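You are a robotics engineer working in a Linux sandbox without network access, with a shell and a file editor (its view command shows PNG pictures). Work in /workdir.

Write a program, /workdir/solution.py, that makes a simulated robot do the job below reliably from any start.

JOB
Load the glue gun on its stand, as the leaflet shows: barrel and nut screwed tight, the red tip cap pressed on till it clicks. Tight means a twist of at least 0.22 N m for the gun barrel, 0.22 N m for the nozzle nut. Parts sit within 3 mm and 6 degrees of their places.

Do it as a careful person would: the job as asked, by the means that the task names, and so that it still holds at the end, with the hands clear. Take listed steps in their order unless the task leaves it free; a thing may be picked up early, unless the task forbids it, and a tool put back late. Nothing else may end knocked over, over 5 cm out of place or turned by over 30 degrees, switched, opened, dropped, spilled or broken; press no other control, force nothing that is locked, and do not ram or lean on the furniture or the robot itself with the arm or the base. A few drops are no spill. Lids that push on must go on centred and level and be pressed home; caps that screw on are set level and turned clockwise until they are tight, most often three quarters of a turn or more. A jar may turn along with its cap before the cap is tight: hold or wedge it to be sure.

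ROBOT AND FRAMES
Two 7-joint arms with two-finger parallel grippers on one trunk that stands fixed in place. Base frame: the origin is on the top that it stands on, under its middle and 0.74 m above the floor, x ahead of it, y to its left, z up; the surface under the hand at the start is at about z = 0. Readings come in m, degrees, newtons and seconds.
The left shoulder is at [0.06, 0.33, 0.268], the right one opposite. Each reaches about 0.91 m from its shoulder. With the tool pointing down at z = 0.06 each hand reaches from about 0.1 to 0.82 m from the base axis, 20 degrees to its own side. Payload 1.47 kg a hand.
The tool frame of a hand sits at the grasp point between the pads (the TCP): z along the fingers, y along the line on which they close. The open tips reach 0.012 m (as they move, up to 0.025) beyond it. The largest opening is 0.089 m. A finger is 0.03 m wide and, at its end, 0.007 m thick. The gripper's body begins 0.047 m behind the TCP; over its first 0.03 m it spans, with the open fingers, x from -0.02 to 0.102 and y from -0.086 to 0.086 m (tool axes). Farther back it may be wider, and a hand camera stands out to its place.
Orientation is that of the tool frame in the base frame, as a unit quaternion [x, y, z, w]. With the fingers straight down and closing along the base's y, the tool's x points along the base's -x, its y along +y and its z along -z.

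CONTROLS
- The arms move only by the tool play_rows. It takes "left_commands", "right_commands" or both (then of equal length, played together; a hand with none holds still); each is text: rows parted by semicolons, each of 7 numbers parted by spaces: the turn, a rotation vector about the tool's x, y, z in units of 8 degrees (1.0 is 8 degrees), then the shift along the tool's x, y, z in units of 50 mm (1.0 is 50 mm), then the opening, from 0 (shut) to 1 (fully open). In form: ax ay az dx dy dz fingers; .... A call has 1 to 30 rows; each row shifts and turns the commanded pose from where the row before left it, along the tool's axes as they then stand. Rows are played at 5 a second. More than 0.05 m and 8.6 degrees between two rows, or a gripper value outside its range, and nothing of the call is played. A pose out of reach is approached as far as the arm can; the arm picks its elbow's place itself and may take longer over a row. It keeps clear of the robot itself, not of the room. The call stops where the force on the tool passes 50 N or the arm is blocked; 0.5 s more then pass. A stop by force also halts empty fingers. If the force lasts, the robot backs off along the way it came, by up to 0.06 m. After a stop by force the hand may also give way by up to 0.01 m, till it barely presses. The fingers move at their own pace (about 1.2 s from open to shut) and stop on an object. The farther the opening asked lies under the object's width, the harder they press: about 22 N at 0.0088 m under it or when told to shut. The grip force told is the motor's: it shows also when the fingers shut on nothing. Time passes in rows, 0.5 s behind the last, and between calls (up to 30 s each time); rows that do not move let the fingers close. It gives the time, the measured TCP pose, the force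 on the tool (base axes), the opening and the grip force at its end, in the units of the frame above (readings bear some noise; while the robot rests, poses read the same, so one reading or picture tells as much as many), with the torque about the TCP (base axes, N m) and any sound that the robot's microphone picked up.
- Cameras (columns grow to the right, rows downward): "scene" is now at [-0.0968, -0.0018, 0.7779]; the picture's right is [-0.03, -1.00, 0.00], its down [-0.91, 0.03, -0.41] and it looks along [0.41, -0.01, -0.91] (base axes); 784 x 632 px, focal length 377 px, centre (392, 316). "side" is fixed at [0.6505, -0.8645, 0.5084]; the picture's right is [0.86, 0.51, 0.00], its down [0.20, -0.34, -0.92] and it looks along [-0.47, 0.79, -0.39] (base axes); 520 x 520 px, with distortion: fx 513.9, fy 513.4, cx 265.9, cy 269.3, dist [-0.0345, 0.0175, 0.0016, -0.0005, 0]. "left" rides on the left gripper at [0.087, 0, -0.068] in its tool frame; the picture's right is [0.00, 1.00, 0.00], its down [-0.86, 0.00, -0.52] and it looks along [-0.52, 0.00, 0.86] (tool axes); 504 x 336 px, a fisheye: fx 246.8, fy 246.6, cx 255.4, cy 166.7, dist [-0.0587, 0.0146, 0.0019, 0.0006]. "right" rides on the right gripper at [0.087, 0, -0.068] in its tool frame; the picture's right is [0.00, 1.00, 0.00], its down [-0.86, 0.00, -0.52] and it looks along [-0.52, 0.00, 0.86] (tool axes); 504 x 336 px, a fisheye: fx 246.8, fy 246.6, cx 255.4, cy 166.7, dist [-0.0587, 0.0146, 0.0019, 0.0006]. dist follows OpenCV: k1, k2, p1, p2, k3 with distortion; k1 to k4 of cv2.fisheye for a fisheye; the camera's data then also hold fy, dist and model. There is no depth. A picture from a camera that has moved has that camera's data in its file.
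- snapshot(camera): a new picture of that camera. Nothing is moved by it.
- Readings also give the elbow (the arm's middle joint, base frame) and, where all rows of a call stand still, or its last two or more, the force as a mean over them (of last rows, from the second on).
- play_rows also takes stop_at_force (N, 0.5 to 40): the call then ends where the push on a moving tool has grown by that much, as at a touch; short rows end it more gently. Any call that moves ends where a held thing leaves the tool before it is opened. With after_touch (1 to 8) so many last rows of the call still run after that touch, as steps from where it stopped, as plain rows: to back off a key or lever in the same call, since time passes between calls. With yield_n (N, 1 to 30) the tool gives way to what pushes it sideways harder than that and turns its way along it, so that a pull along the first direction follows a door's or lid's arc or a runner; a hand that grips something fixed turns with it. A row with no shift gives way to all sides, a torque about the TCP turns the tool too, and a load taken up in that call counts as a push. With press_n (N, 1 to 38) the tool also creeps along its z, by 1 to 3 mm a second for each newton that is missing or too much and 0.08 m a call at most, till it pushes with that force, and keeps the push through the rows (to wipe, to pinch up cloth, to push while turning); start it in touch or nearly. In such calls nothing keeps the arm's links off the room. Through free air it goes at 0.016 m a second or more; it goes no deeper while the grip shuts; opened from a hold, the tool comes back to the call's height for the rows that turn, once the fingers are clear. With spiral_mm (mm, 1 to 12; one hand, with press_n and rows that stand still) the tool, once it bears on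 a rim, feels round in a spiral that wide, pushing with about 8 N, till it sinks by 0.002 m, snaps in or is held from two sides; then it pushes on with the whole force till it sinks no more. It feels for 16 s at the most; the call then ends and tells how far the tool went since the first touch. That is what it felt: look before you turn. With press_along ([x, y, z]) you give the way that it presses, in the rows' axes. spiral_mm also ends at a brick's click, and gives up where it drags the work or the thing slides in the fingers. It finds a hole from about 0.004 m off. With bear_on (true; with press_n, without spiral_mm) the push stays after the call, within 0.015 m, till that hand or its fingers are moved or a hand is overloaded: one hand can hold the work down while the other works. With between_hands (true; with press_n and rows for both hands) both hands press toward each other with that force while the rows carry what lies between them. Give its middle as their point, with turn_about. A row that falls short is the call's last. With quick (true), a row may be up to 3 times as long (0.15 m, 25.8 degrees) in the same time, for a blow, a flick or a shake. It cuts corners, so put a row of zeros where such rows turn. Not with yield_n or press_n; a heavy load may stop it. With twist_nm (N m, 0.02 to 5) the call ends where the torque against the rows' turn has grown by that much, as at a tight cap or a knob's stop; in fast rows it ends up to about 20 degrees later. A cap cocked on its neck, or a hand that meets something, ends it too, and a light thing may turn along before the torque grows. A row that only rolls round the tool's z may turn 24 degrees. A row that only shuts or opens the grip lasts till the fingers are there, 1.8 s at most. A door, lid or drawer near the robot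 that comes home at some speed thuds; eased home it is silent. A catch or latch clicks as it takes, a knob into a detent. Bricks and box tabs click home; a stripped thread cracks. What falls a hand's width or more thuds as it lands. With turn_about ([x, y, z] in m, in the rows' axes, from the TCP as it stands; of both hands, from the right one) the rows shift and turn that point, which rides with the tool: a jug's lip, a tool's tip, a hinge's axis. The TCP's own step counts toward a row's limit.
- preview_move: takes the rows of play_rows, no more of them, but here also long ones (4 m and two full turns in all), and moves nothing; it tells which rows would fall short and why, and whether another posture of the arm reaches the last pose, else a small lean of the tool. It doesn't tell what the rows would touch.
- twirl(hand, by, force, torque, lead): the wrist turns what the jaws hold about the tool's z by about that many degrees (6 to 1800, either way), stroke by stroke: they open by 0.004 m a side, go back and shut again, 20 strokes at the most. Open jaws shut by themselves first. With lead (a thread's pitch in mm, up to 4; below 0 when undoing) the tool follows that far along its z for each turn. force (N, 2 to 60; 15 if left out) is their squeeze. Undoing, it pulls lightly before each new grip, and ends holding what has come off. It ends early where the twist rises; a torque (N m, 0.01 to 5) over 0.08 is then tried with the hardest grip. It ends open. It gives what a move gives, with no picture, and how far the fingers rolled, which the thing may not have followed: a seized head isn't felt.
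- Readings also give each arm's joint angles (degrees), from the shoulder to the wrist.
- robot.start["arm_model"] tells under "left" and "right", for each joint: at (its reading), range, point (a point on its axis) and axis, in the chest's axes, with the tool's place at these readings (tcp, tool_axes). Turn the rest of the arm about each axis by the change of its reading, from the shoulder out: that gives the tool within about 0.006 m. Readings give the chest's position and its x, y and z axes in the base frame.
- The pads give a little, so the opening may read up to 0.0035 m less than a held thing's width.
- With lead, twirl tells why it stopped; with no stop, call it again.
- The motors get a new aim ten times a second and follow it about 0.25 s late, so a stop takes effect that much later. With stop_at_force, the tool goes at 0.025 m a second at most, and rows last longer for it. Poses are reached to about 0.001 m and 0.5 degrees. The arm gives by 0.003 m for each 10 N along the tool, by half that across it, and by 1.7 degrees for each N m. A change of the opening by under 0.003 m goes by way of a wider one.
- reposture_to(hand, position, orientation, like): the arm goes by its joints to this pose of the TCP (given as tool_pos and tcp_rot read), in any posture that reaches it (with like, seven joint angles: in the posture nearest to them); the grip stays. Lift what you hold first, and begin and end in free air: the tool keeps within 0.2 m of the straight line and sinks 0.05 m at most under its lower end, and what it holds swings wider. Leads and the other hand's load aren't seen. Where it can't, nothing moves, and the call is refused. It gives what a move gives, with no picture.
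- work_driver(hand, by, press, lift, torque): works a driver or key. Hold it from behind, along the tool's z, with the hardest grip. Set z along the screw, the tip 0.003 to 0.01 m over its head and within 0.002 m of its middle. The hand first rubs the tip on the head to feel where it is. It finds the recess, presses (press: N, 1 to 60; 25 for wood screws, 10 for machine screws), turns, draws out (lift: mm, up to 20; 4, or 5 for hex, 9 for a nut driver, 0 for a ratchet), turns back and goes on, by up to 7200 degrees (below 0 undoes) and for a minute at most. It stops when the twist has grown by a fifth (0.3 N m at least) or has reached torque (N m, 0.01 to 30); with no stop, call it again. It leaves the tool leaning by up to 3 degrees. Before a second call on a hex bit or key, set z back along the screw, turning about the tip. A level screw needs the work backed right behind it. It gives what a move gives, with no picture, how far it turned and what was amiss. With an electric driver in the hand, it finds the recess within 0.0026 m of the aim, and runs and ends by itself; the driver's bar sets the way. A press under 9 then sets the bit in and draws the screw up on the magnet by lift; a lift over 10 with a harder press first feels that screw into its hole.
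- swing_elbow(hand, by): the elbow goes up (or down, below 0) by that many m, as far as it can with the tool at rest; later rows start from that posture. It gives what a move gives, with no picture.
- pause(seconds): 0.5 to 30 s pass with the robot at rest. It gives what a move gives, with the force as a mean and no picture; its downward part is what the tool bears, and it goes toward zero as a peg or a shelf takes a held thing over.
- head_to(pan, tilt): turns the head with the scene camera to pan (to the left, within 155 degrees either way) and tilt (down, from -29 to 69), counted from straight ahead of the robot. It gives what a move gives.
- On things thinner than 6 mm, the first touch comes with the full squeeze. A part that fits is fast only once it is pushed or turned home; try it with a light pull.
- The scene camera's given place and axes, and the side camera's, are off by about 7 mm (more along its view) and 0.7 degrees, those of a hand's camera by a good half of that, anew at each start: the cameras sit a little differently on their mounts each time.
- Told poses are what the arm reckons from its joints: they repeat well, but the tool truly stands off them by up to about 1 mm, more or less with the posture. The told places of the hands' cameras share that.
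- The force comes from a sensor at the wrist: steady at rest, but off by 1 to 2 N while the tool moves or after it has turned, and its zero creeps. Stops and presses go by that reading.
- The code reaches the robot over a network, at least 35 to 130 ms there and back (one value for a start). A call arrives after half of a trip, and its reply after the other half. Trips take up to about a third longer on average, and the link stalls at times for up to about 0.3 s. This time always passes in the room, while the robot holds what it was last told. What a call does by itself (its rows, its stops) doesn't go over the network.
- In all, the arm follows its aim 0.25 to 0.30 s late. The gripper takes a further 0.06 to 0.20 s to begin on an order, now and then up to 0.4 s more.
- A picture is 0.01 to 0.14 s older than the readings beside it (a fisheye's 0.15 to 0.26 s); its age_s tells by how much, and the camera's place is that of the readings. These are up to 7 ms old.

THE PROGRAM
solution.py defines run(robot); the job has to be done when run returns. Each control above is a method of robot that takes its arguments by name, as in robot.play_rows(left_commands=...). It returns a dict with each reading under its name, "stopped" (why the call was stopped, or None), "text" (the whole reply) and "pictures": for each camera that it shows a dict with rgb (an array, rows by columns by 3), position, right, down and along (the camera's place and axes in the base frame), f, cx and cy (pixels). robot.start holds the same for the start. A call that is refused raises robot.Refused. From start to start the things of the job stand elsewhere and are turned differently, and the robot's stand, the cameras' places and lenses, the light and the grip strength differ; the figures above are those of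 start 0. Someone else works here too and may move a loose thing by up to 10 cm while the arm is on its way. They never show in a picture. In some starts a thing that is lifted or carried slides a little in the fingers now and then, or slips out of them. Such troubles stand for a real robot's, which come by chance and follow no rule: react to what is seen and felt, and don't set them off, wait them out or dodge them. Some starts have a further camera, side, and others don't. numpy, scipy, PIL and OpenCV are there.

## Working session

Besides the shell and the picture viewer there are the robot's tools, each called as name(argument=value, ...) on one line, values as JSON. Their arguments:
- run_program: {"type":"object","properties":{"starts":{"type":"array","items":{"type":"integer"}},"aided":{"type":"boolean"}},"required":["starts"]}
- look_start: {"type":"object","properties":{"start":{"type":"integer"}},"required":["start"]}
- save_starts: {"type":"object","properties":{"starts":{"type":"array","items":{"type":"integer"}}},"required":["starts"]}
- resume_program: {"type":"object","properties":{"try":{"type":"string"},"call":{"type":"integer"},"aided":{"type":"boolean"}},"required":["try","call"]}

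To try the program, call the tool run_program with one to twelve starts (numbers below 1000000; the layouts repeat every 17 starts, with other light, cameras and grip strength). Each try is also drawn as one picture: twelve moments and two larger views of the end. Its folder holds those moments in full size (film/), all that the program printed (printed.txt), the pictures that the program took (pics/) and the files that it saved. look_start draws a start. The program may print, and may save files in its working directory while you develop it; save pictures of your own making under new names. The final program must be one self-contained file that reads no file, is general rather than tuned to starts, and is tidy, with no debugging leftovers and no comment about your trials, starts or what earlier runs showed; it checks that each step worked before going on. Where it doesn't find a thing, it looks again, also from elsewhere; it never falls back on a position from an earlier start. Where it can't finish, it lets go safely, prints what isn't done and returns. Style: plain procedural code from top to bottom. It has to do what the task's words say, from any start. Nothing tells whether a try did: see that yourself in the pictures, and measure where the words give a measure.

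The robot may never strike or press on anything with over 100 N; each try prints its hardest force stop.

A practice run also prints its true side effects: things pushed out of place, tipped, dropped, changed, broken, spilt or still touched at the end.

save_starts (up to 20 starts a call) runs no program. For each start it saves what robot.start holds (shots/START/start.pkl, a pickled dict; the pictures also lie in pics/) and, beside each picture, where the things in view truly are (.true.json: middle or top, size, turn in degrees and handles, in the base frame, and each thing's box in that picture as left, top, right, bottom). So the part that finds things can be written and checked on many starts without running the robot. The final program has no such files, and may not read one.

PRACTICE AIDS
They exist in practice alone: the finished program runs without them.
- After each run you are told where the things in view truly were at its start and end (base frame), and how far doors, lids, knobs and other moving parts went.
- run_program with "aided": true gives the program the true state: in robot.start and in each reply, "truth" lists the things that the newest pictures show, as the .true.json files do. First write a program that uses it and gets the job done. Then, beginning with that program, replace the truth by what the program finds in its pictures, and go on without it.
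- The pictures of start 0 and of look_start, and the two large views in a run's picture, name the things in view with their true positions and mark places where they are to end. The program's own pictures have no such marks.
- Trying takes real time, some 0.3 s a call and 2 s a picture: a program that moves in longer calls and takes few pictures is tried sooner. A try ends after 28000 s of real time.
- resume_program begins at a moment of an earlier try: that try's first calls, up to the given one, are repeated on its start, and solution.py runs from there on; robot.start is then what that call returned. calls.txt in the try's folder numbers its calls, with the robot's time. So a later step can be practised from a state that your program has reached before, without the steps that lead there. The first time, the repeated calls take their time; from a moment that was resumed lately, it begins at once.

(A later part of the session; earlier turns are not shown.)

```bash
cd /workdir && cat src/c_motion.py
```

```text
# ---------------------------------------------------------------- keeping clear

def finger_points(width):
    """Points on the fingers in the tool frame."""
    half, tip, across = width / 2, tip_reach(width), np.linspace(-PAD_HALF, PAD_HALF, 5)
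    return np.vstack([grid(across, [half, half + 0.008, -half, -half - 0.008], [tip, tip - 0.01]),
                      grid(across, [half, half + 0.016, -half, -half - 0.016], [tip - 0.02, tip - 0.04])])


def housing_points(width):
    """Points on the knuckles, the wrist and the camera in the tool frame."""
    out = width / 2 + np.array([0.025, 0.043])
    ring = unit(grid([-1, 0, 1], [-1, 0, 1], [0]))
    wrist = [(0.03, 0.047), (0.045, 0.1), (0.055, 0.16), (0.06, 0.22), (0.08, 0.29)]
    return np.vstack([grid([-0.018, 0, 0.018], [*out, *-out], [tip_reach(width) - 0.05, -0.06, -0.09]),
                      *[ring * radius - back * Z for radius, back in wrist],
                      grid([0.075, 0.09, 0.108], [-0.022, 0, 0.022], [-0.058, -0.1]),
                      grid([0.055], [0], [-0.09]), grid([-0.057], [-0.028, 0, 0.028], [-0.075, -0.12])])


def gun_axis(job):
    """The foot of the gun's axis as the working arm reckons it."""
    return job['stand by'].get(job['hand'], job['stand'])['foot']


def from_gun(job, place):
    return np.linalg.norm((place - gun_axis(job))[:2])


def seated(job, name):
    return dict(name=name, foot=at_height(gun_axis(job), STEPS[name]['seat'] * MM), axis=Z)


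def block(place, top, radius=0, yaw=0, half=(0, 0)):
    """An obstacle that stands on the table: a box, grown sideways by a radius."""
    return [place[0], place[1], np.cos(np.radians(yaw)), np.sin(np.radians(yaw)), *half, radius, top]


def block_of(body):
    half = np.linalg.norm(body['axis'][:2]) * length_of(body['name']) / 2
    return block(middle_of(body), body_points(body)[:, 2].max(), radius_of(body['name']), heading(body['axis']), (half, 0))


def robot_blocks():
    columns = [block(shoulder, top, radius) for shoulder in SHOULDER.values() for top, radius in ((0.02, 0.063), (0.36, 0.055))]
    return [block([0, 0], 0.11, 0.05), block([-0.025, 0], 1, 0.035), *columns]


def obstacles(job, skip=None):
    """Everything on the table but the leaflet and the part to skip. A part that is lost may be on the gun."""
    stand, yaw, rack = job['stand']['foot'], job['stand']['yaw'], job['rack']
    blocks = [block(stand, 0.008, 0, yaw, (0.065, 0.05)), block(stand + turn(Z, yaw) @ INLET, 0.031, 0, yaw, (0.007, 0.014)),
              block(stand, 0.04, 0.028), block(stand, 0.052, 0.022), block(stand, 0.064, 0.005),
              block(rack['foot'], RACK[2], 0, rack['yaw'], RACK[:2])]
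    blocks += [block(rack['foot'] + turn(Z, rack['yaw']) @ X * along, 0.029, 0.0095) for along in (RACK_PEG, -RACK_PEG)]
    lost = [name for name in [job['step']] if name not in (None, skip, *job['loose']) and not job['held']]
    for name in job['fitted'] + lost:
        foot = STEPS[name]['seat' if name in job['fitted'] else 'over'] * MM
        blocks += [block(stand, foot + height, radius) for radius, height in outline_of(name)[1:]]
    blocks += [block_of(body) for name, body in job['loose'].items() if name != skip]
    return np.array(robot_blocks() + blocks)


def gaps(points, blocks):
    """The distance of each point from each block; below zero inside it."""
    x, y, cosine, sine, half_length, half_width, radius, top = np.transpose(blocks)
    dx, dy = points[:, :1] - x, points[:, 1:2] - y
    along, across = np.abs(dx * cosine + dy * sine) - half_length, np.abs(dy * cosine - dx * sine) - half_width
    beside = np.hypot(np.maximum(along, 0), np.maximum(across, 0)) + np.minimum(np.maximum(along, across), 0) - radius
    return np.maximum(beside, points[:, 2:] - top)


def clearance(job, points, blocks):
    """The least distance of the points from the blocks, the leaflet and the wall behind it."""
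    across, depth, up = ((points - job['leaflet']['foot']) @ turn(Z, job['leaflet']['yaw'])).T
    lean = np.radians(BOARD_LEAN)
    from_board = np.max([up * np.sin(lean) - depth * np.cos(lean), np.abs(across) - BOARD_HALF,
                         up - BOARD_LENGTH * np.cos(lean)], axis=0)
    return min(gaps(points, blocks).min(), from_board.min(), WALL_BEHIND - depth.max())


# ---------------------------------------------------------------- moving

def command(job, control, **arguments):
    reply = job['now'] = getattr(job['robot'], control)(**arguments)
    job['heard'] += str(reply.get('heard', ''))
    return reply


def tool_axes(yaw, pitch=0, bank=0):
    """Fingers down, the hand's camera looking along yaw; pitch leans the fingers that way, bank across it."""
    return turn(Z, yaw) @ turn(X, bank) @ turn(Y, 180 - pitch)


def angles_of(axes):
    """Gives yaw, pitch and bank."""
    yaw, bank, tilt = Rotation.from_matrix(axes).as_euler('ZXY', degrees=True)
    return yaw, wrap(180 - tilt), bank


def easy_yaw(hand, place):
    """The yaw that leaves the wrist in the middle of its range; roll is counted from it."""
    return heading(SHOULDER[hand] - place)


def from_shoulder(hand, place):
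    return np.linalg.norm((place - SHOULDER[hand])[:2])


def to_wrist(hand, place, axes):
    """From the shoulder to the wrist joint, which lies behind the tool and is set off toward the shoulder."""
    behind = place - 0.247 * axes[:, 2] - SHOULDER[hand]
    return behind - 0.076 * unit(behind * (X + Y))


def within_reach(hand, place, nearest, farthest):
    """The spot of the table nearest to a place that lies so far from the hand's shoulder."""
    shoulder = at_height(SHOULDER[hand], 0)
    return shoulder + unit(at_height(place, 0) - shoulder) * np.clip(from_shoulder(hand, place), nearest, farthest)


def measured_pose(job):
    now, hand = job['now'], job['hand']
    return np.array(now[hand + '_tool_pos']), Rotation.from_quat(now[hand + '_tcp_rot']).as_matrix()


def measured_width(job):
    return job['now'][job['hand'] + '_gripper_width']


def rows_through(job, poses, longest=0.045, widest=8.4):
    (place, axes), rows = job['aim'], []
    for next_place, next_axes in poses:
        rotation = Rotation.from_matrix(axes.T @ next_axes).as_rotvec(degrees=True)
        count = int(max(np.linalg.norm(next_place - place) / longest, np.linalg.norm(rotation) / widest)) + 1
        for i in range(count):
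            current = axes @ Rotation.from_rotvec(rotation * i / count, degrees=True).as_matrix()
            shift = current.T @ (next_place - place) / count
            rows.append(' '.join('%.6f' % v for v in [*rotation / count / 8, *shift / 0.05, min(job['opening'] / FULL_OPEN, 1)]))
        place, axes = next_place, next_axes
    return rows


def move(job, poses, **options):
    """Takes the working hand through the poses. Gives whether it ran them to their end."""
    rows = rows_through(job, poses)
    for first in range(0, len(rows), 30):
        commands = {job['hand'] + '_commands': '; '.join(rows[first:first + 30])}
        reply = command(job, 'play_rows', **commands, **options)
        if reply['stopped'] or 'out of reach' in reply['text']:
            break
    job['bumps'] += any(word in str(reply['stopped']) for word in ('blocked', 'limit'))
    place, axes = measured_pose(job)
    off = Rotation.from_matrix(axes.T @ poses[-1][1]).magnitude()
    job['aim'] = np.round(place, 3), axes if off > 0.008 or reply['stopped'] else poses[-1][1]
    return not reply['stopped'] and np.linalg.norm(place - poses[-1][0]) < 0.008 and off < 0.03


def set_opening(job, width):
    job['opening'] = width
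    move(job, [job['aim']])


def move_straight(job, place, step=0.04, **options):
    """Goes to a place in rows no longer than step, and comes to rest."""
    start, axes = job['aim']
    places = np.linspace(start, place, int(np.linalg.norm(place - start) / step) + 2)[1:]
    return move(job, [(spot, axes) for spot in [*places, place]], **options)


def lift(job, by, step=0.04, **options):
    return move_straight(job, job['aim'][0] + by * Z, step, **options)


def clear_height(job, poses, over_table):
    """The TCP's least height at which the hand and its load clear everything in these poses."""
    width = max(job['opening'], measured_width(job))
    points = np.vstack([finger_points(width), housing_points(width)] + [body_points(body) for body in [job['held']] if body])
    swept = np.vstack([points @ axes.T + at_height(place, 0) for place, axes in poses])
    height, blocks = over_table - swept[:, 2].min(), obstacles(job)
    wrists = np.array([to_wrist(job['hand'], at_height(place, 0), axes) for place, axes in poses])
    while height < 0.38 and (clearance(job, swept + height * Z, blocks) < 0.02
                             or np.linalg.norm(wrists + height * Z, axis=1).min() < SPANS[0] - 0.01):
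        height += 0.01
    return height


def route(job, place, axes):
    """Poses that lead up, across and down to a pose.

    A load is kept as low as the way allows. The empty hand passes over any part, wherever that may stand by now.
    """
    hand, (start, start_axes) = job['hand'], job['aim']
    first, last = np.array(angles_of(start_axes)), np.array(angles_of(axes))
    wrist = job['now'][hand + '_joint angles'][6] * (1 if hand == 'left' else -1)
    first[0] = wrist + wrap(first[0] - easy_yaw(hand, start) - wrist)
    last[0] = wrap(last[0] - easy_yaw(hand, place))
    nearest = min(0.25, from_shoulder(hand, start), from_shoulder(hand, place))
    count = min(int(max(np.linalg.norm((place - start)[:2]) / 0.04, np.abs(last - first).max() / 16)) + 2, 13)
    level = []
    for spot, (roll, pitch, bank) in zip(np.linspace(start, place, count), np.linspace(first, last, count)):
        spot = within_reach(hand, spot, nearest, 1)
        level.append((spot, tool_axes(easy_yaw(hand, spot) + roll, pitch, bank)))
    tallest = 0 if job['held'] else max([length_of(name) for name in STEPS if name not in job['fitted']], default=0)
    needed = np.array([start[2], *[clear_height(job, leg, tallest + 0.02) for leg in zip(level, level[1:])], place[2]])
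    heights = np.minimum(np.maximum.accumulate(needed), np.maximum.accumulate(needed[::-1])[::-1])
    return [(spot + height * Z, frame) for (spot, frame), *pair in zip(level, heights, heights[1:])
            for height in dict.fromkeys(pair)][1:]


def reachable(job, poses):
    rows = '; '.join(rows_through(job, poses, longest=1, widest=170))
    return 'would fall short' not in job['robot'].preview_move(**{job['hand'] + '_commands': rows})['text']


def travel(job, place, axes):
    """Goes to a pose and comes to rest there, with the elbow kept up and away from the wall."""
    hand = job['hand']
    if job['bumps'] > 2:
        raise RuntimeError('the arm keeps meeting something')
    if abs(unit(np.cross(Z, to_wrist(hand, *job['aim']))) @ (job['now'][hand + '_elbow'] - SHOULDER[hand])) > 0.15:
        command(job, 'swing_elbow', hand=hand, by=0.1)
    return move(job, route(job, place, axes) + [(place, axes)])


def reposture(job, place, roll):
    """Takes the arm by its joints to a pose with the fingers down and the elbow up."""
    hand = job['hand']
    sign = 1 if hand == 'right' else -1
    axes = tool_axes(easy_yaw(hand, place) + roll)
    like = [sign * heading(place - SHOULDER[hand]), -20, 0, 120, 0, 80, -sign * roll]
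    command(job, 'reposture_to', hand=hand, position=[float(v) for v in place], like=[float(v) for v in like],
            orientation=[float(v) for v in Rotation.from_matrix(axes).as_quat()])
    job['aim'] = measured_pose(job)


def park(job):
    """Folds the working arm above its own shoulder, out of the way and out of the head's view."""
    if job['hand']:
        if job['aim'][0][2] < 0.34:
            lift(job, 0.35 - job['aim'][0][2])
        reposture(job, at_height(SHOULDER[job['hand']], 0.55) + 0.18 * X, -90 if job['hand'] == 'left' else 90)
        job['hand'] = None


def select_hand(job, hand):
    job['hand'] = hand
    job['aim'], job['opening'] = measured_pose(job), FULL_OPEN


def work_with(job, hand):
    """Brings this hand over the stand; only one arm is out at a time."""
    if job['hand'] != hand:
        park(job)
        select_hand(job, hand)
        reposture(job, at_height(within_reach(hand, job['stand']['foot'], 0.28, 0.45), 0.36), 0)


def option(job, hand, place, axes, widths, blocks, cost=0):
    """A pose for a hand, with a cost for being cramped, twisted, at the end of its reach or near the other arm."""
    fingers = np.vstack([finger_points(width) for width in widths]) @ axes.T + place
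    housing = housing_points(max(widths)) @ axes.T + place
    room = min(clearance(job, fingers, blocks), clearance(job, housing, blocks) - 0.003, housing[:, 2].min())
    span = np.linalg.norm(to_wrist(hand, place, axes))
    to_other = min(from_shoulder(hand, point * [1, -1, 1]) for point in (place, place - 0.25 * axes[:, 2]))
    yaw, pitch, bank = angles_of(axes)
    cost += 0.03 / max(room, 0.003) + 5000 * max(0.004 - room, 0)
    cost += 800 * max(SPANS[0] - span, 0, span - SPANS[1]) + 200 * max(0.3 - to_other, 0)
    cost += (wrap(yaw - easy_yaw(hand, place)) / 110) ** 4 + (pitch / 60) ** 2 + (bank / 15) ** 2
    return dict(hand=hand, place=np.round(place, 3), axes=axes, cost=cost, room=room)


def choose(job, options):
    """Gives the cheapest option that the arm can follow, and brings out the hand for it."""
    options = [candidate for candidate in options if candidate['room'] > -0.003]
    for _ in range(40 if options else 0):
        best = min(options, key=lambda candidate: candidate['cost'] + 6 * (candidate['hand'] != job['hand']))
        opening = job['opening']
        work_with(job, best['hand'])
        job['opening'] = opening
        if reachable(job, route(job, best['place'], best['axes'])):
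            return best
        for other in options:
            if other['hand'] == best['hand']:
                apart = np.linalg.norm(other['axes'] - best['axes']) + 10 * np.linalg.norm(other['place'] - best['place'])
                other['cost'] += 20 * np.exp(-3 * apart) + 3 * (other['axes'][:, 2] @ best['axes'][:, 2] > 0.99)
    raise RuntimeError('neither hand gets there')


def look(job):
    hand = job['hand']
    picture = job['robot'].snapshot(camera=hand)['pictures'][hand]
    return hand_view(picture, job['now'], hand, job['mount'].get(hand, np.zeros(6)), job['leaflet'])


def look_from_above(job, place, roll, height=0.2):
    """Takes a picture from over a place, or from as near to that as the arm gets."""
    hand = job['hand']
    job['opening'] = FULL_OPEN
    for inward, share in itertools.product((0, 0.05, 0.1, 0.15), (1, 0.5)):
        spot = within_reach(hand, place + inward * unit((gun_axis(job) - place) * (X + Y)), 0.22, 0.6)
        axes = tool_axes(easy_yaw(hand, spot) + roll * share)
        spot = at_height(spot, max(height, clear_height(job, [(spot, axes)], 0)))
        if spot[2] < 0.38 and reachable(job, route(job, spot, axes)):
            travel(job, spot, axes)
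            break
    return look(job)


def look_from_head(job):
    picture = job['robot'].snapshot(camera='scene')['pictures']['scene']
    view = scene_view(picture, job['now'], job['robot'].start['arm_model'])
    return dict(view, eye=view['eye'] + job['head error'])
```

```bash
cd /workdir && head -c 29000 src/d_main.py
```

```text
# ---------------------------------------------------------------- finding the parts

def find_fixtures(job):
    """Finds the leaflet, the stand and the rack from the head, which turns if it has to."""
    for pan in (None, 0, -35, 35):
        if pan is not None:
            command(job, 'head_to', pan=pan, tilt=60)
        view = look_from_head(job)
        leaflet = find_leaflet(view)
        stand = best_of(refit([view], rough, leaflet) for rough in search([view], 'stand', leaflet))
        rack = find_rack(view, leaflet)
        if leaflet['score'] > 0.4 and min(stand['score'], rack['score']) > SURE:
            job.update(leaflet=leaflet, stand=dict(foot=stand['foot'], yaw=leaflet['yaw']), rack=rack)
            return view
    raise RuntimeError('the stand, the rack and the leaflet are not all in sight')


def calibrate(job, hand):
    """Looks at the stand from all round to learn how this hand's camera sits. Gives these views."""
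    work_with(job, hand)
    views = []
    for extra in (0, -25, 25):
        for roll, height in ((-60, 0.25), (-90, 0.14), (0, 0.14), (90, 0.14), (120, 0.25)):
            views.append(look_from_above(job, job['stand']['foot'], roll + extra, height))
        solved = solve_mount(views, job['stand']['foot'])
        if solved:
            job['mount'][hand], job['stand by'][hand] = solved
            return [mounted(view, job['mount'][hand]) for view in views]
    raise RuntimeError("the stand's screws can't be made out")


def survey(job):
    """Parks the arms, calibrates both hand cameras and finds where everything stands."""
    for hand in SHOULDER:
        select_hand(job, hand)
        park(job)
    overview = find_fixtures(job)
    views = []
    for hand in sorted(SHOULDER, key=lambda hand: -from_shoulder(hand, job['stand']['foot'])):
        views += calibrate(job, hand)
    job['head error'] = gun_axis(job) - job['stand']['foot']
    job['stand'] = job['stand by'][job['hand']]
    overview['eye'] = overview['eye'] + job['head error']
    for thing, pattern_of in (('leaflet', leaflet_pattern), ('rack', rack_pattern)):
        guess = dict(job[thing], foot=job[thing]['foot'] + job['head error'])
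        job[thing] = fit_fixture(views, pattern_of, guess, 0.02, np.arange(-2, 2.1, 0.5))
    for name in ('disc', 'cap', 'nut', 'seal', 'cartridge', 'barrel', 'nozzle'):
        guesses = sightings(job, [overview], name)[:5]
        best = best_of(refit(views, guess, job['leaflet'], 0.015) for guess in guesses)
        if best['score'] > SURE:
            job['loose'][name] = best
    for name in STEPS:
        if name not in job['loose']:
            locate(job, name, overview)


def plausible(job, bodies, core=0.5):
    """Leaves out those whose core would sit inside something else."""
    return [body for body in bodies if body['name'] == 'seal' or clearance(
        job, middle_of(body) + np.vstack([(body_points(body) - middle_of(body)) * share for share in (0, core / 2, core)]),
        obstacles(job, body['name'])) > -0.003]


def sightings(job, views, name, **where):
    """Where the views seem to show a part, the best first."""
    return distinct(refit(views, rough, job['leaflet']) for rough in plausible(job, search(views, name, job['leaflet'], **where))[:12])


def settle(job, views, body):
    """Fits a part closely: as it was found if the views allow it, else raised or leaning."""
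    views = seeing(views, body_points(body), job['leaflet'])
    if len(views) < 2:
        return body
    raised = fit_body(views, body, [X, Y, Z], 0.012)
    across = unit(np.cross(body['axis'], X if abs(body['axis'][2]) > 0.5 else Z))
    leaning = fit_turned(views, raised, [X, Y, Z], [across, np.cross(across, body['axis'])], (12, 12, 6, 3))
    raised['score'] -= 0.06 if body['name'] == 'seal' else 0.12
    leaning['score'] -= 0.1 if body['name'] == 'seal' else 0.2
    fits = [body, raised, leaning]
    return best_of(fits if from_gun(job, body['foot']) < 0.01 else plausible(job, fits, 0.9))


def search_gun(job, views, name):
    """The best match for a part anywhere on its way down the gun."""
    half = (STEPS[name]['over'] - STEPS[name]['seat']) * MM / 2
    guess = dict(seated(job, name), foot=seated(job, name)['foot'] + half * Z)
    return fit_body(views, fit_body(views, guess, [Z], half), [X, Y, Z], 0.005)


def inspect(job, name, place, again=True):
    """Looks at a place from two sides. Notes the part and gives True if it is anywhere near."""
    hand = job['hand']
    if not hand or from_shoulder(hand, place) > 0.68 or from_shoulder(hand, place * [1, -1, 1]) < 0.3:
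        work_with(job, min(SHOULDER, key=lambda hand: from_shoulder(hand, place)))
    views = [look_from_above(job, place, roll, 0.16) for roll in (-70, 70)]
    guesses = sightings(job, views, name, near=place)
    near, rings = (middle_of(guesses[0]), 0) if best_of(guesses)['score'] > 0.75 else (place, 2)
    guesses += sightings(job, views, name, fallen=True, near=near, rings=rings)
    if name == job['step'] and from_gun(job, place) < 0.05:
        guesses.append(search_gun(job, views, name))
    found = best_of(settle(job, views, guess) for guess in ranked(guesses)[:4])
    if again and found['score'] > SURE - 0.15 and np.linalg.norm((middle_of(found) - place)[:2]) > 0.04:
        return inspect(job, name, middle_of(found), False)
    if found['score'] > SURE:
        job['loose'][name] = found
        keep_track(job, views, name)
    return found['score'] > SURE


def locate(job, name, overview=None):
    """Finds a part wherever it is: first from the head, then by sweeping the table with the hands."""
    job['loose'].pop(name, None)
    if overview is None:
        park(job)
        overview = look_from_head(job)
    guesses = distinct(sightings(job, [overview], name) + sightings(job, [overview], name, fallen=True))
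    blind_spots = [np.array([0.12, 0, 0])] + [at_height(shoulder, 0) + 0.15 * X for shoulder in SHOULDER.values()]
    sweep = grid([0.25, 0.42, 0.59], np.arange(-3, 4) * 0.18, [0])
    sweep = sorted(sweep[~behind_leaflet(job['leaflet'], sweep, overview['eye'])], key=lambda place: from_gun(job, place))
    visited = []
    for place in [middle_of(guess) for guess in guesses if middle_of(guess)[0] > 0.03][:8] + blind_spots + sweep:
        if all(np.linalg.norm((place - other)[:2]) > 0.08 for other in visited):
            visited.append(place)
            if inspect(job, name, place):
                return
    raise RuntimeError('the %s is nowhere to be seen' % name)


def keep_track(job, views, skip):
    """Notes the new place of any other part near the hand that has been moved."""
    for name, body in job['loose'].items():
        near = np.linalg.norm((body['foot'] - views[0]['tcp'])[:2]) < 0.2
        if name != skip and near and seeing(views, body_points(body), job['leaflet'], 0.9):
            still_there = refit(views, body, job['leaflet'])['score']
            if still_there < SURE:
                found = best_of(sightings(job, views, name, near=body['foot']))
                if found['score'] > max(SURE + 0.15, still_there + 0.3):
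                    job['loose'][name] = found


# ---------------------------------------------------------------- taking a part

def in_tool_frame(job, body):
    place, axes = measured_pose(job)
    return dict(body, foot=(body['foot'] - place) @ axes, axis=body['axis'] @ axes)


def held_body(job):
    place, axes = measured_pose(job)
    return dict(job['held'], foot=place + axes @ job['held']['foot'], axis=axes @ job['held']['axis'])


def skew_of(axis):
    """The pitch of the tool at which an axis, given in the tool frame, stands upright."""
    return np.degrees(np.arctan2(-axis[0], -axis[2]))


def grip_on(body, grip, axes, aside):
    """The TCP at which the pads hold enough of the part, above what it rests on and short of its foot."""
    axis, up, (low, high) = body['axis'] @ axes, Z @ axes, grip['hold']
    shifts = grid(np.arange(-24, 25), [0], np.arange(-24, 25)) * MM
    tips = grip['tips'] * MM * axis + aside * X + shifts
    line = np.outer(np.linspace(low, high, 20), axis * MM) - tips[:, None]
    contact = ((np.abs(line[..., 0]) < PAD_HALF - MM) * ramp(-line[..., 2], 0, 0.005) * (line[..., 2] > -0.035)).mean(axis=1)
    lacking = np.maximum(1 - contact / min(12 / (high - low), 0.7, contact.max()), 0)
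    lowest = body['foot'][2] + tips @ up - np.abs(up[:2]) @ [PAD_HALF, grip['width'] * MM / 2 + PLAY + 0.007]
    beyond = np.maximum((low + 1) * MM - tips @ axis + PAD_HALF * abs(axis[0]), 0) / MM * (body['axis'][2] > -0.5)
    cost = 20 * lacking ** 2 + 0.1 * beyond ** 2 + 20 * np.linalg.norm(shifts, axis=1)
    places = tips - tip_reach(grip['width'] * MM) * Z
    toward_palm = places[:, 2] - ((body_points(body) - body['foot']) @ axes)[:, 2].min()
    cost += 1000 * ((lowest < max(body_points(body)[:, 2].min(), 0) + 0.0009) | (toward_palm > 0.035) | (lacking > 0.6))
    return body['foot'] + axes @ places[cost.argmin()], cost.min()


def closing_directions(body, grip):
    """Yaw and bank of the ways in which the fingers can close on a part."""
    axis = body['axis']
    first = unit(np.cross(axis, Z if abs(axis[2]) < 0.999 else X))
    directions = [axis, -axis] if 'ends' in grip else [turn(axis, angle) @ first for angle in range(0, 360, 10)]
    return [(heading(way) - 90, np.degrees(np.arcsin(way[2]))) for way in directions if abs(way[2]) < 0.51]


def grasp_options(job, body):
    """Ways to take a part; each further grip that it will need before it can be mounted costs extra."""
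    name, upright = body['name'], body['axis'][2] > 0.5
    blocks = obstacles(job, name)
    blocks = blocks[gaps(at_height(middle_of(body), 0)[None], blocks)[0] > -0.003]
    pitches, asides = ((0, -12, 12, -25, 25, -38, 38), (0, -0.007, 0.007)) if upright else (range(-65, 40, 5), [0])
    options = []
    for grip in GRIPS[name][:1 if upright else None]:
        for (yaw, bank), pitch, aside in itertools.product(closing_directions(body, grip), pitches, asides):
            axes = tool_axes(yaw, pitch, bank)
            place, cost = grip_on(body, grip, axes, aside)
            held = dict(body, foot=(body['foot'] - place) @ axes, axis=body['axis'] @ axes, grip=grip)
            later, quarters = next_pitch(held)
            cost += 8 * (not square(held)) + 25 * quarters + 1.5 * (aside != 0) + (later / 60) ** 2 + max(later - 30, 0) / 5
            if grip is GRIPS[name][0] or quarters:
                for hand, play in itertools.product(SHOULDER, (PLAY, PLAY / 2)):
                    widths = grip['width'] * MM + np.array([0, 2 * play])
                    extra = 3 * (play < PLAY) + 5 * GRIPS[name].index(grip)
                    options.append(dict(option(job, hand, place, axes, widths, blocks, cost + extra), grip=grip, play=play))
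    return options


def next_pitch(held):
    """The pitch at which a held part is put down, and by how many quarter turns it is then short of upright."""
    skew = skew_of(held['axis'])
    if 'ends' in held['grip']:
        return 0, 1
    if held['name'] == 'seal':
        return (0 if abs(held['axis'][2]) > 0.65 else np.sign(wrap(2 * skew)) * 30), 0
    ways = [(wrap(skew - 90 * quarters), abs(quarters)) for quarters in (0, 1, -1, 2)]
    return next(way for way in ways if PITCHES[0] < way[0] < PITCHES[1])


def holding(job, grip):
    return abs(measured_width(job) - grip['width'] * MM) < 0.004


def take(job, name):
    """Takes a loose part. Gives False if it wasn't where it was last seen or the grip missed it."""
    body, job['opening'] = job['loose'][name], FULL_OPEN
    grasp = choose(job, grasp_options(job, body))
    roll = wrap(angles_of(grasp['axes'])[0] - easy_yaw(job['hand'], grasp['place']))
    views = [look_from_above(job, middle_of(body), roll)]
    keep_track(job, views, name)
    body = refit(views, body, job['leaflet'])
    if body['score'] < SURE - 0.1:
        return False
    if name == 'seal':
        body = settle(job, [look_from_above(job, middle_of(body), side, 0.07) for side in (-80, 80)], body)
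    job['loose'][name] = body
    grasp = choose(job, grasp_options(job, body))
    job['opening'] = grasp['grip']['width'] * MM + 2 * grasp['play']
    tips = (finger_points(job['opening']) @ grasp['axes'].T)[:, 2].min()
    if not travel(job, at_height(grasp['place'], body_points(body)[:, 2].max() + 0.012 - tips), grasp['axes']):
        return False
    close = refit([look(job)], body, job['leaflet'])
    if close['score'] < SURE - 0.1:
        return False
    place = np.round(grasp['place'] + close['foot'] - body['foot'], 3)
    move(job, [(at_height(place, job['aim'][0][2]), grasp['axes'])] * 2)
    move_straight(job, place, stop_at_force=5)
    if job['aim'][0][2] < place[2] + 0.002:
        set_opening(job, 0)
        if holding(job, grasp['grip']):
            held = in_tool_frame(job, close)
            axis = unit(held['axis'] * (Y if 'ends' in grasp['grip'] else X + Z))
            job['held'] = dict(body_at(name, middle_of(held) * (X + Z), axis), grip=grasp['grip'])
            job['held']['score'] = fit_in_fingers(job, [look(job)])['score']
            del job['loose'][name]
            return True
    let_go(job, name, grasp['grip'])
    return False


def fit_in_fingers(job, views):
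    """Matches the held part where it was gripped; in the fingers' shadow only its edges count."""
    return fit_body(views, dict(held_body(job), colour='any'), measured_pose(job)[1].T[:2], 0.001)


def check_hold(job):
    """Looks how the part sits in the fingers now. Gives False if they have lost their hold."""
    if not holding(job, job['held']['grip']):
        return False
    views = [look(job)]
    steady = fit_in_fingers(job, views)
    if steady['score'] < 0.75 * job['held']['score']:
        across, closing, along = measured_pose(job)[1].T
        slid = fit_body(views, steady, [along], 0.012)
        if slid['score'] > steady['score'] + 0.15:
            held = in_tool_frame(job, slid)
            job['held'].update(foot=held['foot'] * [1, 0, 1], axis=held['axis'], score=held['score'])
    return True


def square(held):
    """Whether a part sits in the fingers well enough to go onto the gun."""
    return -held['axis'][2] > np.cos(np.radians(3)) and abs(held['foot'][0]) < (0.002 if held['name'] in SCREWED else 0.012)


def let_go(job, name, grip):
    """Opens the fingers and lifts them off the part."""
    set_opening(job, max(measured_width(job), grip['width'] * MM) + 2 * PLAY)
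    job['held'] = None
    lift(job, length_of(name) - GRIPS[name][0]['tips'] * MM + 0.015, 0.02)


def put_down(job):
    """Sets the held part on a free spot of the table, as nearly upright as the wrist allows. Gives the spot."""
    held, hand = job['held'], job['hand']
    pitch, quarters = next_pitch(held)
    widths, blocks = [held['grip']['width'] * MM + 2 * PLAY], obstacles(job)
    fingers, options = finger_points(measured_width(job)), []
    for spot in gun_axis(job) + grid(np.linspace(-0.21, 0.21, 15), np.linspace(-0.21, 0.21, 15), [0]):
        room = clearance(job, spot[None], blocks * [1, 1, 1, 1, 1, 1, 1, 100]) - radius_of(held['name'])
        for roll in range(-150, 151, 30) if room > 0.015 and 0.22 < from_shoulder(hand, spot) < 0.58 else ():
            axes = tool_axes(easy_yaw(hand, spot) + roll, pitch)
            place = at_height(spot - axes @ middle_of(held), -(np.vstack([body_points(held), fingers]) @ axes.T)[:, 2].min())
            cost = 0.15 / max(min(room, clearance(job, (body_points(held) @ axes.T + place) * (X + Y), blocks)), 0.001)
            if quarters == 1:
                pick = tool_axes(heading(axes @ held['axis']), -55)
                cost += option(job, hand, at_height(spot, 0.025), pick, widths, blocks)['cost']
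            options.append(option(job, hand, place, axes, widths, blocks, cost))
    down = choose(job, options)
    if travel(job, down['place'] + 0.02 * Z, down['axes']):
        move_straight(job, at_height(down['place'], -(fingers @ down['axes'].T)[:, 2].min() - 0.003), 0.0015, stop_at_force=3)
    spot = middle_of(held_body(job))
    let_go(job, held['name'], held['grip'])
    return spot


# ---------------------------------------------------------------- putting a part on the gun

def over_gun(job, foot_height, axes):
    """The TCP that puts the held part's foot on the gun's axis."""
    return np.round(at_height(gun_axis(job), foot_height) - axes @ job['held']['foot'], 3)


def bring_to_gun(job):
    """Carries the held part to just over the gun. Gives False if it was lost on the way."""
    hand, step = job['hand'], STEPS[job['held']['name']]
    blocks = obstacles(job)
    blocks = blocks[gaps(gun_axis(job)[None], blocks)[0] > 0]
    options = []
    for roll in range(-120, 121, 15):
        axes = tool_axes(easy_yaw(hand, gun_axis(job)) + roll)
        options.append(option(job, hand, over_gun(job, step['seat'] * MM, axes), axes,
                              [measured_width(job) + 2 * PLAY], blocks, abs(roll) / 100))
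    axes = choose(job, options)['axes']
    return travel(job, over_gun(job, step['over'] * MM + 0.025, axes), axes) and check_hold(job)


def press(job, force, rows, **options):
    move(job, [job['aim']] * rows, press_n=force, **options)


def is_down(job):
    name = job['held']['name']
    return held_body(job)['foot'][2] < STEPS[name]['rest'] * MM + 0.002 or (name == 'cap' and 'snap' in job['heard'])


def lower_home(job):
    """Lowers the held part till it bears, feeling for the way in if it catches. Gives whether it is down."""
    name, grip, axes = job['held']['name'], job['held']['grip'], job['aim'][1]
    over, rest = STEPS[name]['over'] * MM, STEPS[name]['rest'] * MM
    entry = over_gun(job, min(over + 0.004, held_body(job)['foot'][2]), axes)
    if move(job, [(at_height(entry, job['aim'][0][2]), axes), (entry, axes)], stop_at_force=4):
        move_straight(job, over_gun(job, rest - 0.003, axes), 0.002 if over - rest < 0.03 else 0.004, stop_at_force=8)
    if name == 'nozzle' and holding(job, grip):
        press(job, 20, 10)
    for options in (dict(), dict(spiral_mm=4)):
        if holding(job, grip) and not is_down(job):
            press(job, 15, 10, **options)
    return holding(job, grip) and is_down(job)


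def screw_tight(job):
    """Turns the part clockwise till the twist is reached. Gives whether it was."""
    for _ in range(4):
        reply = command(job, 'twirl', hand=job['hand'], by=900, force=20, torque=TIGHT, lead=THREAD_LEAD)
        job['aim'] = measured_pose(job)
        if reply['stopped']:
            return 'torque asked' in reply['stopped']
    return False


def height_on_gun(job, name):
    """Looks at the gun. Gives how far the part sits over its seat, or None if it isn't on the gun."""
    guess = dict(seated(job, name), foot=seated(job, name)['foot'] + 0.008 * Z)
    found = fit_body([look(job)], guess, [Z, measured_pose(job)[1][:, 1]], 0.012)
    off = found['foot'] - seated(job, name)['foot']
    return off[2] if found['score'] > 0.3 and np.linalg.norm(off[:2]) < 0.003 else None


def mount_part(job):
    """Seats the held part, screws or clicks it home, lets go and checks it. Gives whether all is well."""
    name, grip = job['held']['name'], job['held']['grip']
    fast = lower_home(job)
    if not fast and holding(job, grip):
        if move_straight(job, over_gun(job, STEPS[name]['over'] * MM + 0.025, job['aim'][1]), stop_at_force=20):
            return False
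    if fast and name in SCREWED:
        fast = screw_tight(job)
    if fast and name == 'cap':
        if 'snap' not in job['heard']:
            press(job, 25, 10)
        fast = 'snap' in job['heard']
    let_go(job, name, grip)
    height = height_on_gun(job, name)
    return fast and height is not None and abs(height) < 0.003


def do_step(job, name):
    """Takes the part and mounts it. One that sits badly in the fingers is put down and taken anew."""
    job['step'], job['heard'] = name, ''
    for _ in range(10):
        place = middle_of(job['loose'][name])
        if take(job, name):
            on_gun = from_gun(job, held_body(job)['foot']) < 0.003
            if square(job['held']) and (on_gun or bring_to_gun(job)) and square(job['held']) and mount_part(job):
                job['fitted'].append(name)
                return
            if job['held'] and measured_width(job) > 0.003:
                place = put_down(job)
            else:
                place, job['held'] = measured_pose(job)[0], None
        job['loose'].pop(name, None)
        if not inspect(job, name, place):
            locate(job, name)
    raise RuntimeError("the %s won't go on" % name)


def run(robot):
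    job = {'robot': robot, 'now': robot.start, 'heard': '', 'bumps': 0, 'hand': None, 'held': None, 'step': None, 'head error': np.zeros(3),
           'mount': {}, 'stand by': {}, 'loose': {}, 'fitted': []}
    try:
        survey(job)
        for name in STEPS:
            do_step(job, name)
        print('The glue gun is loaded.')
    except (RuntimeError, robot.Refused) as trouble:
        print('Stopped: %s. Not done: %s.' % (trouble, ', '.join(name for name in STEPS if name not in job['fitted'])))
    if job['held']:
        put_down(job)
    park(job)
```

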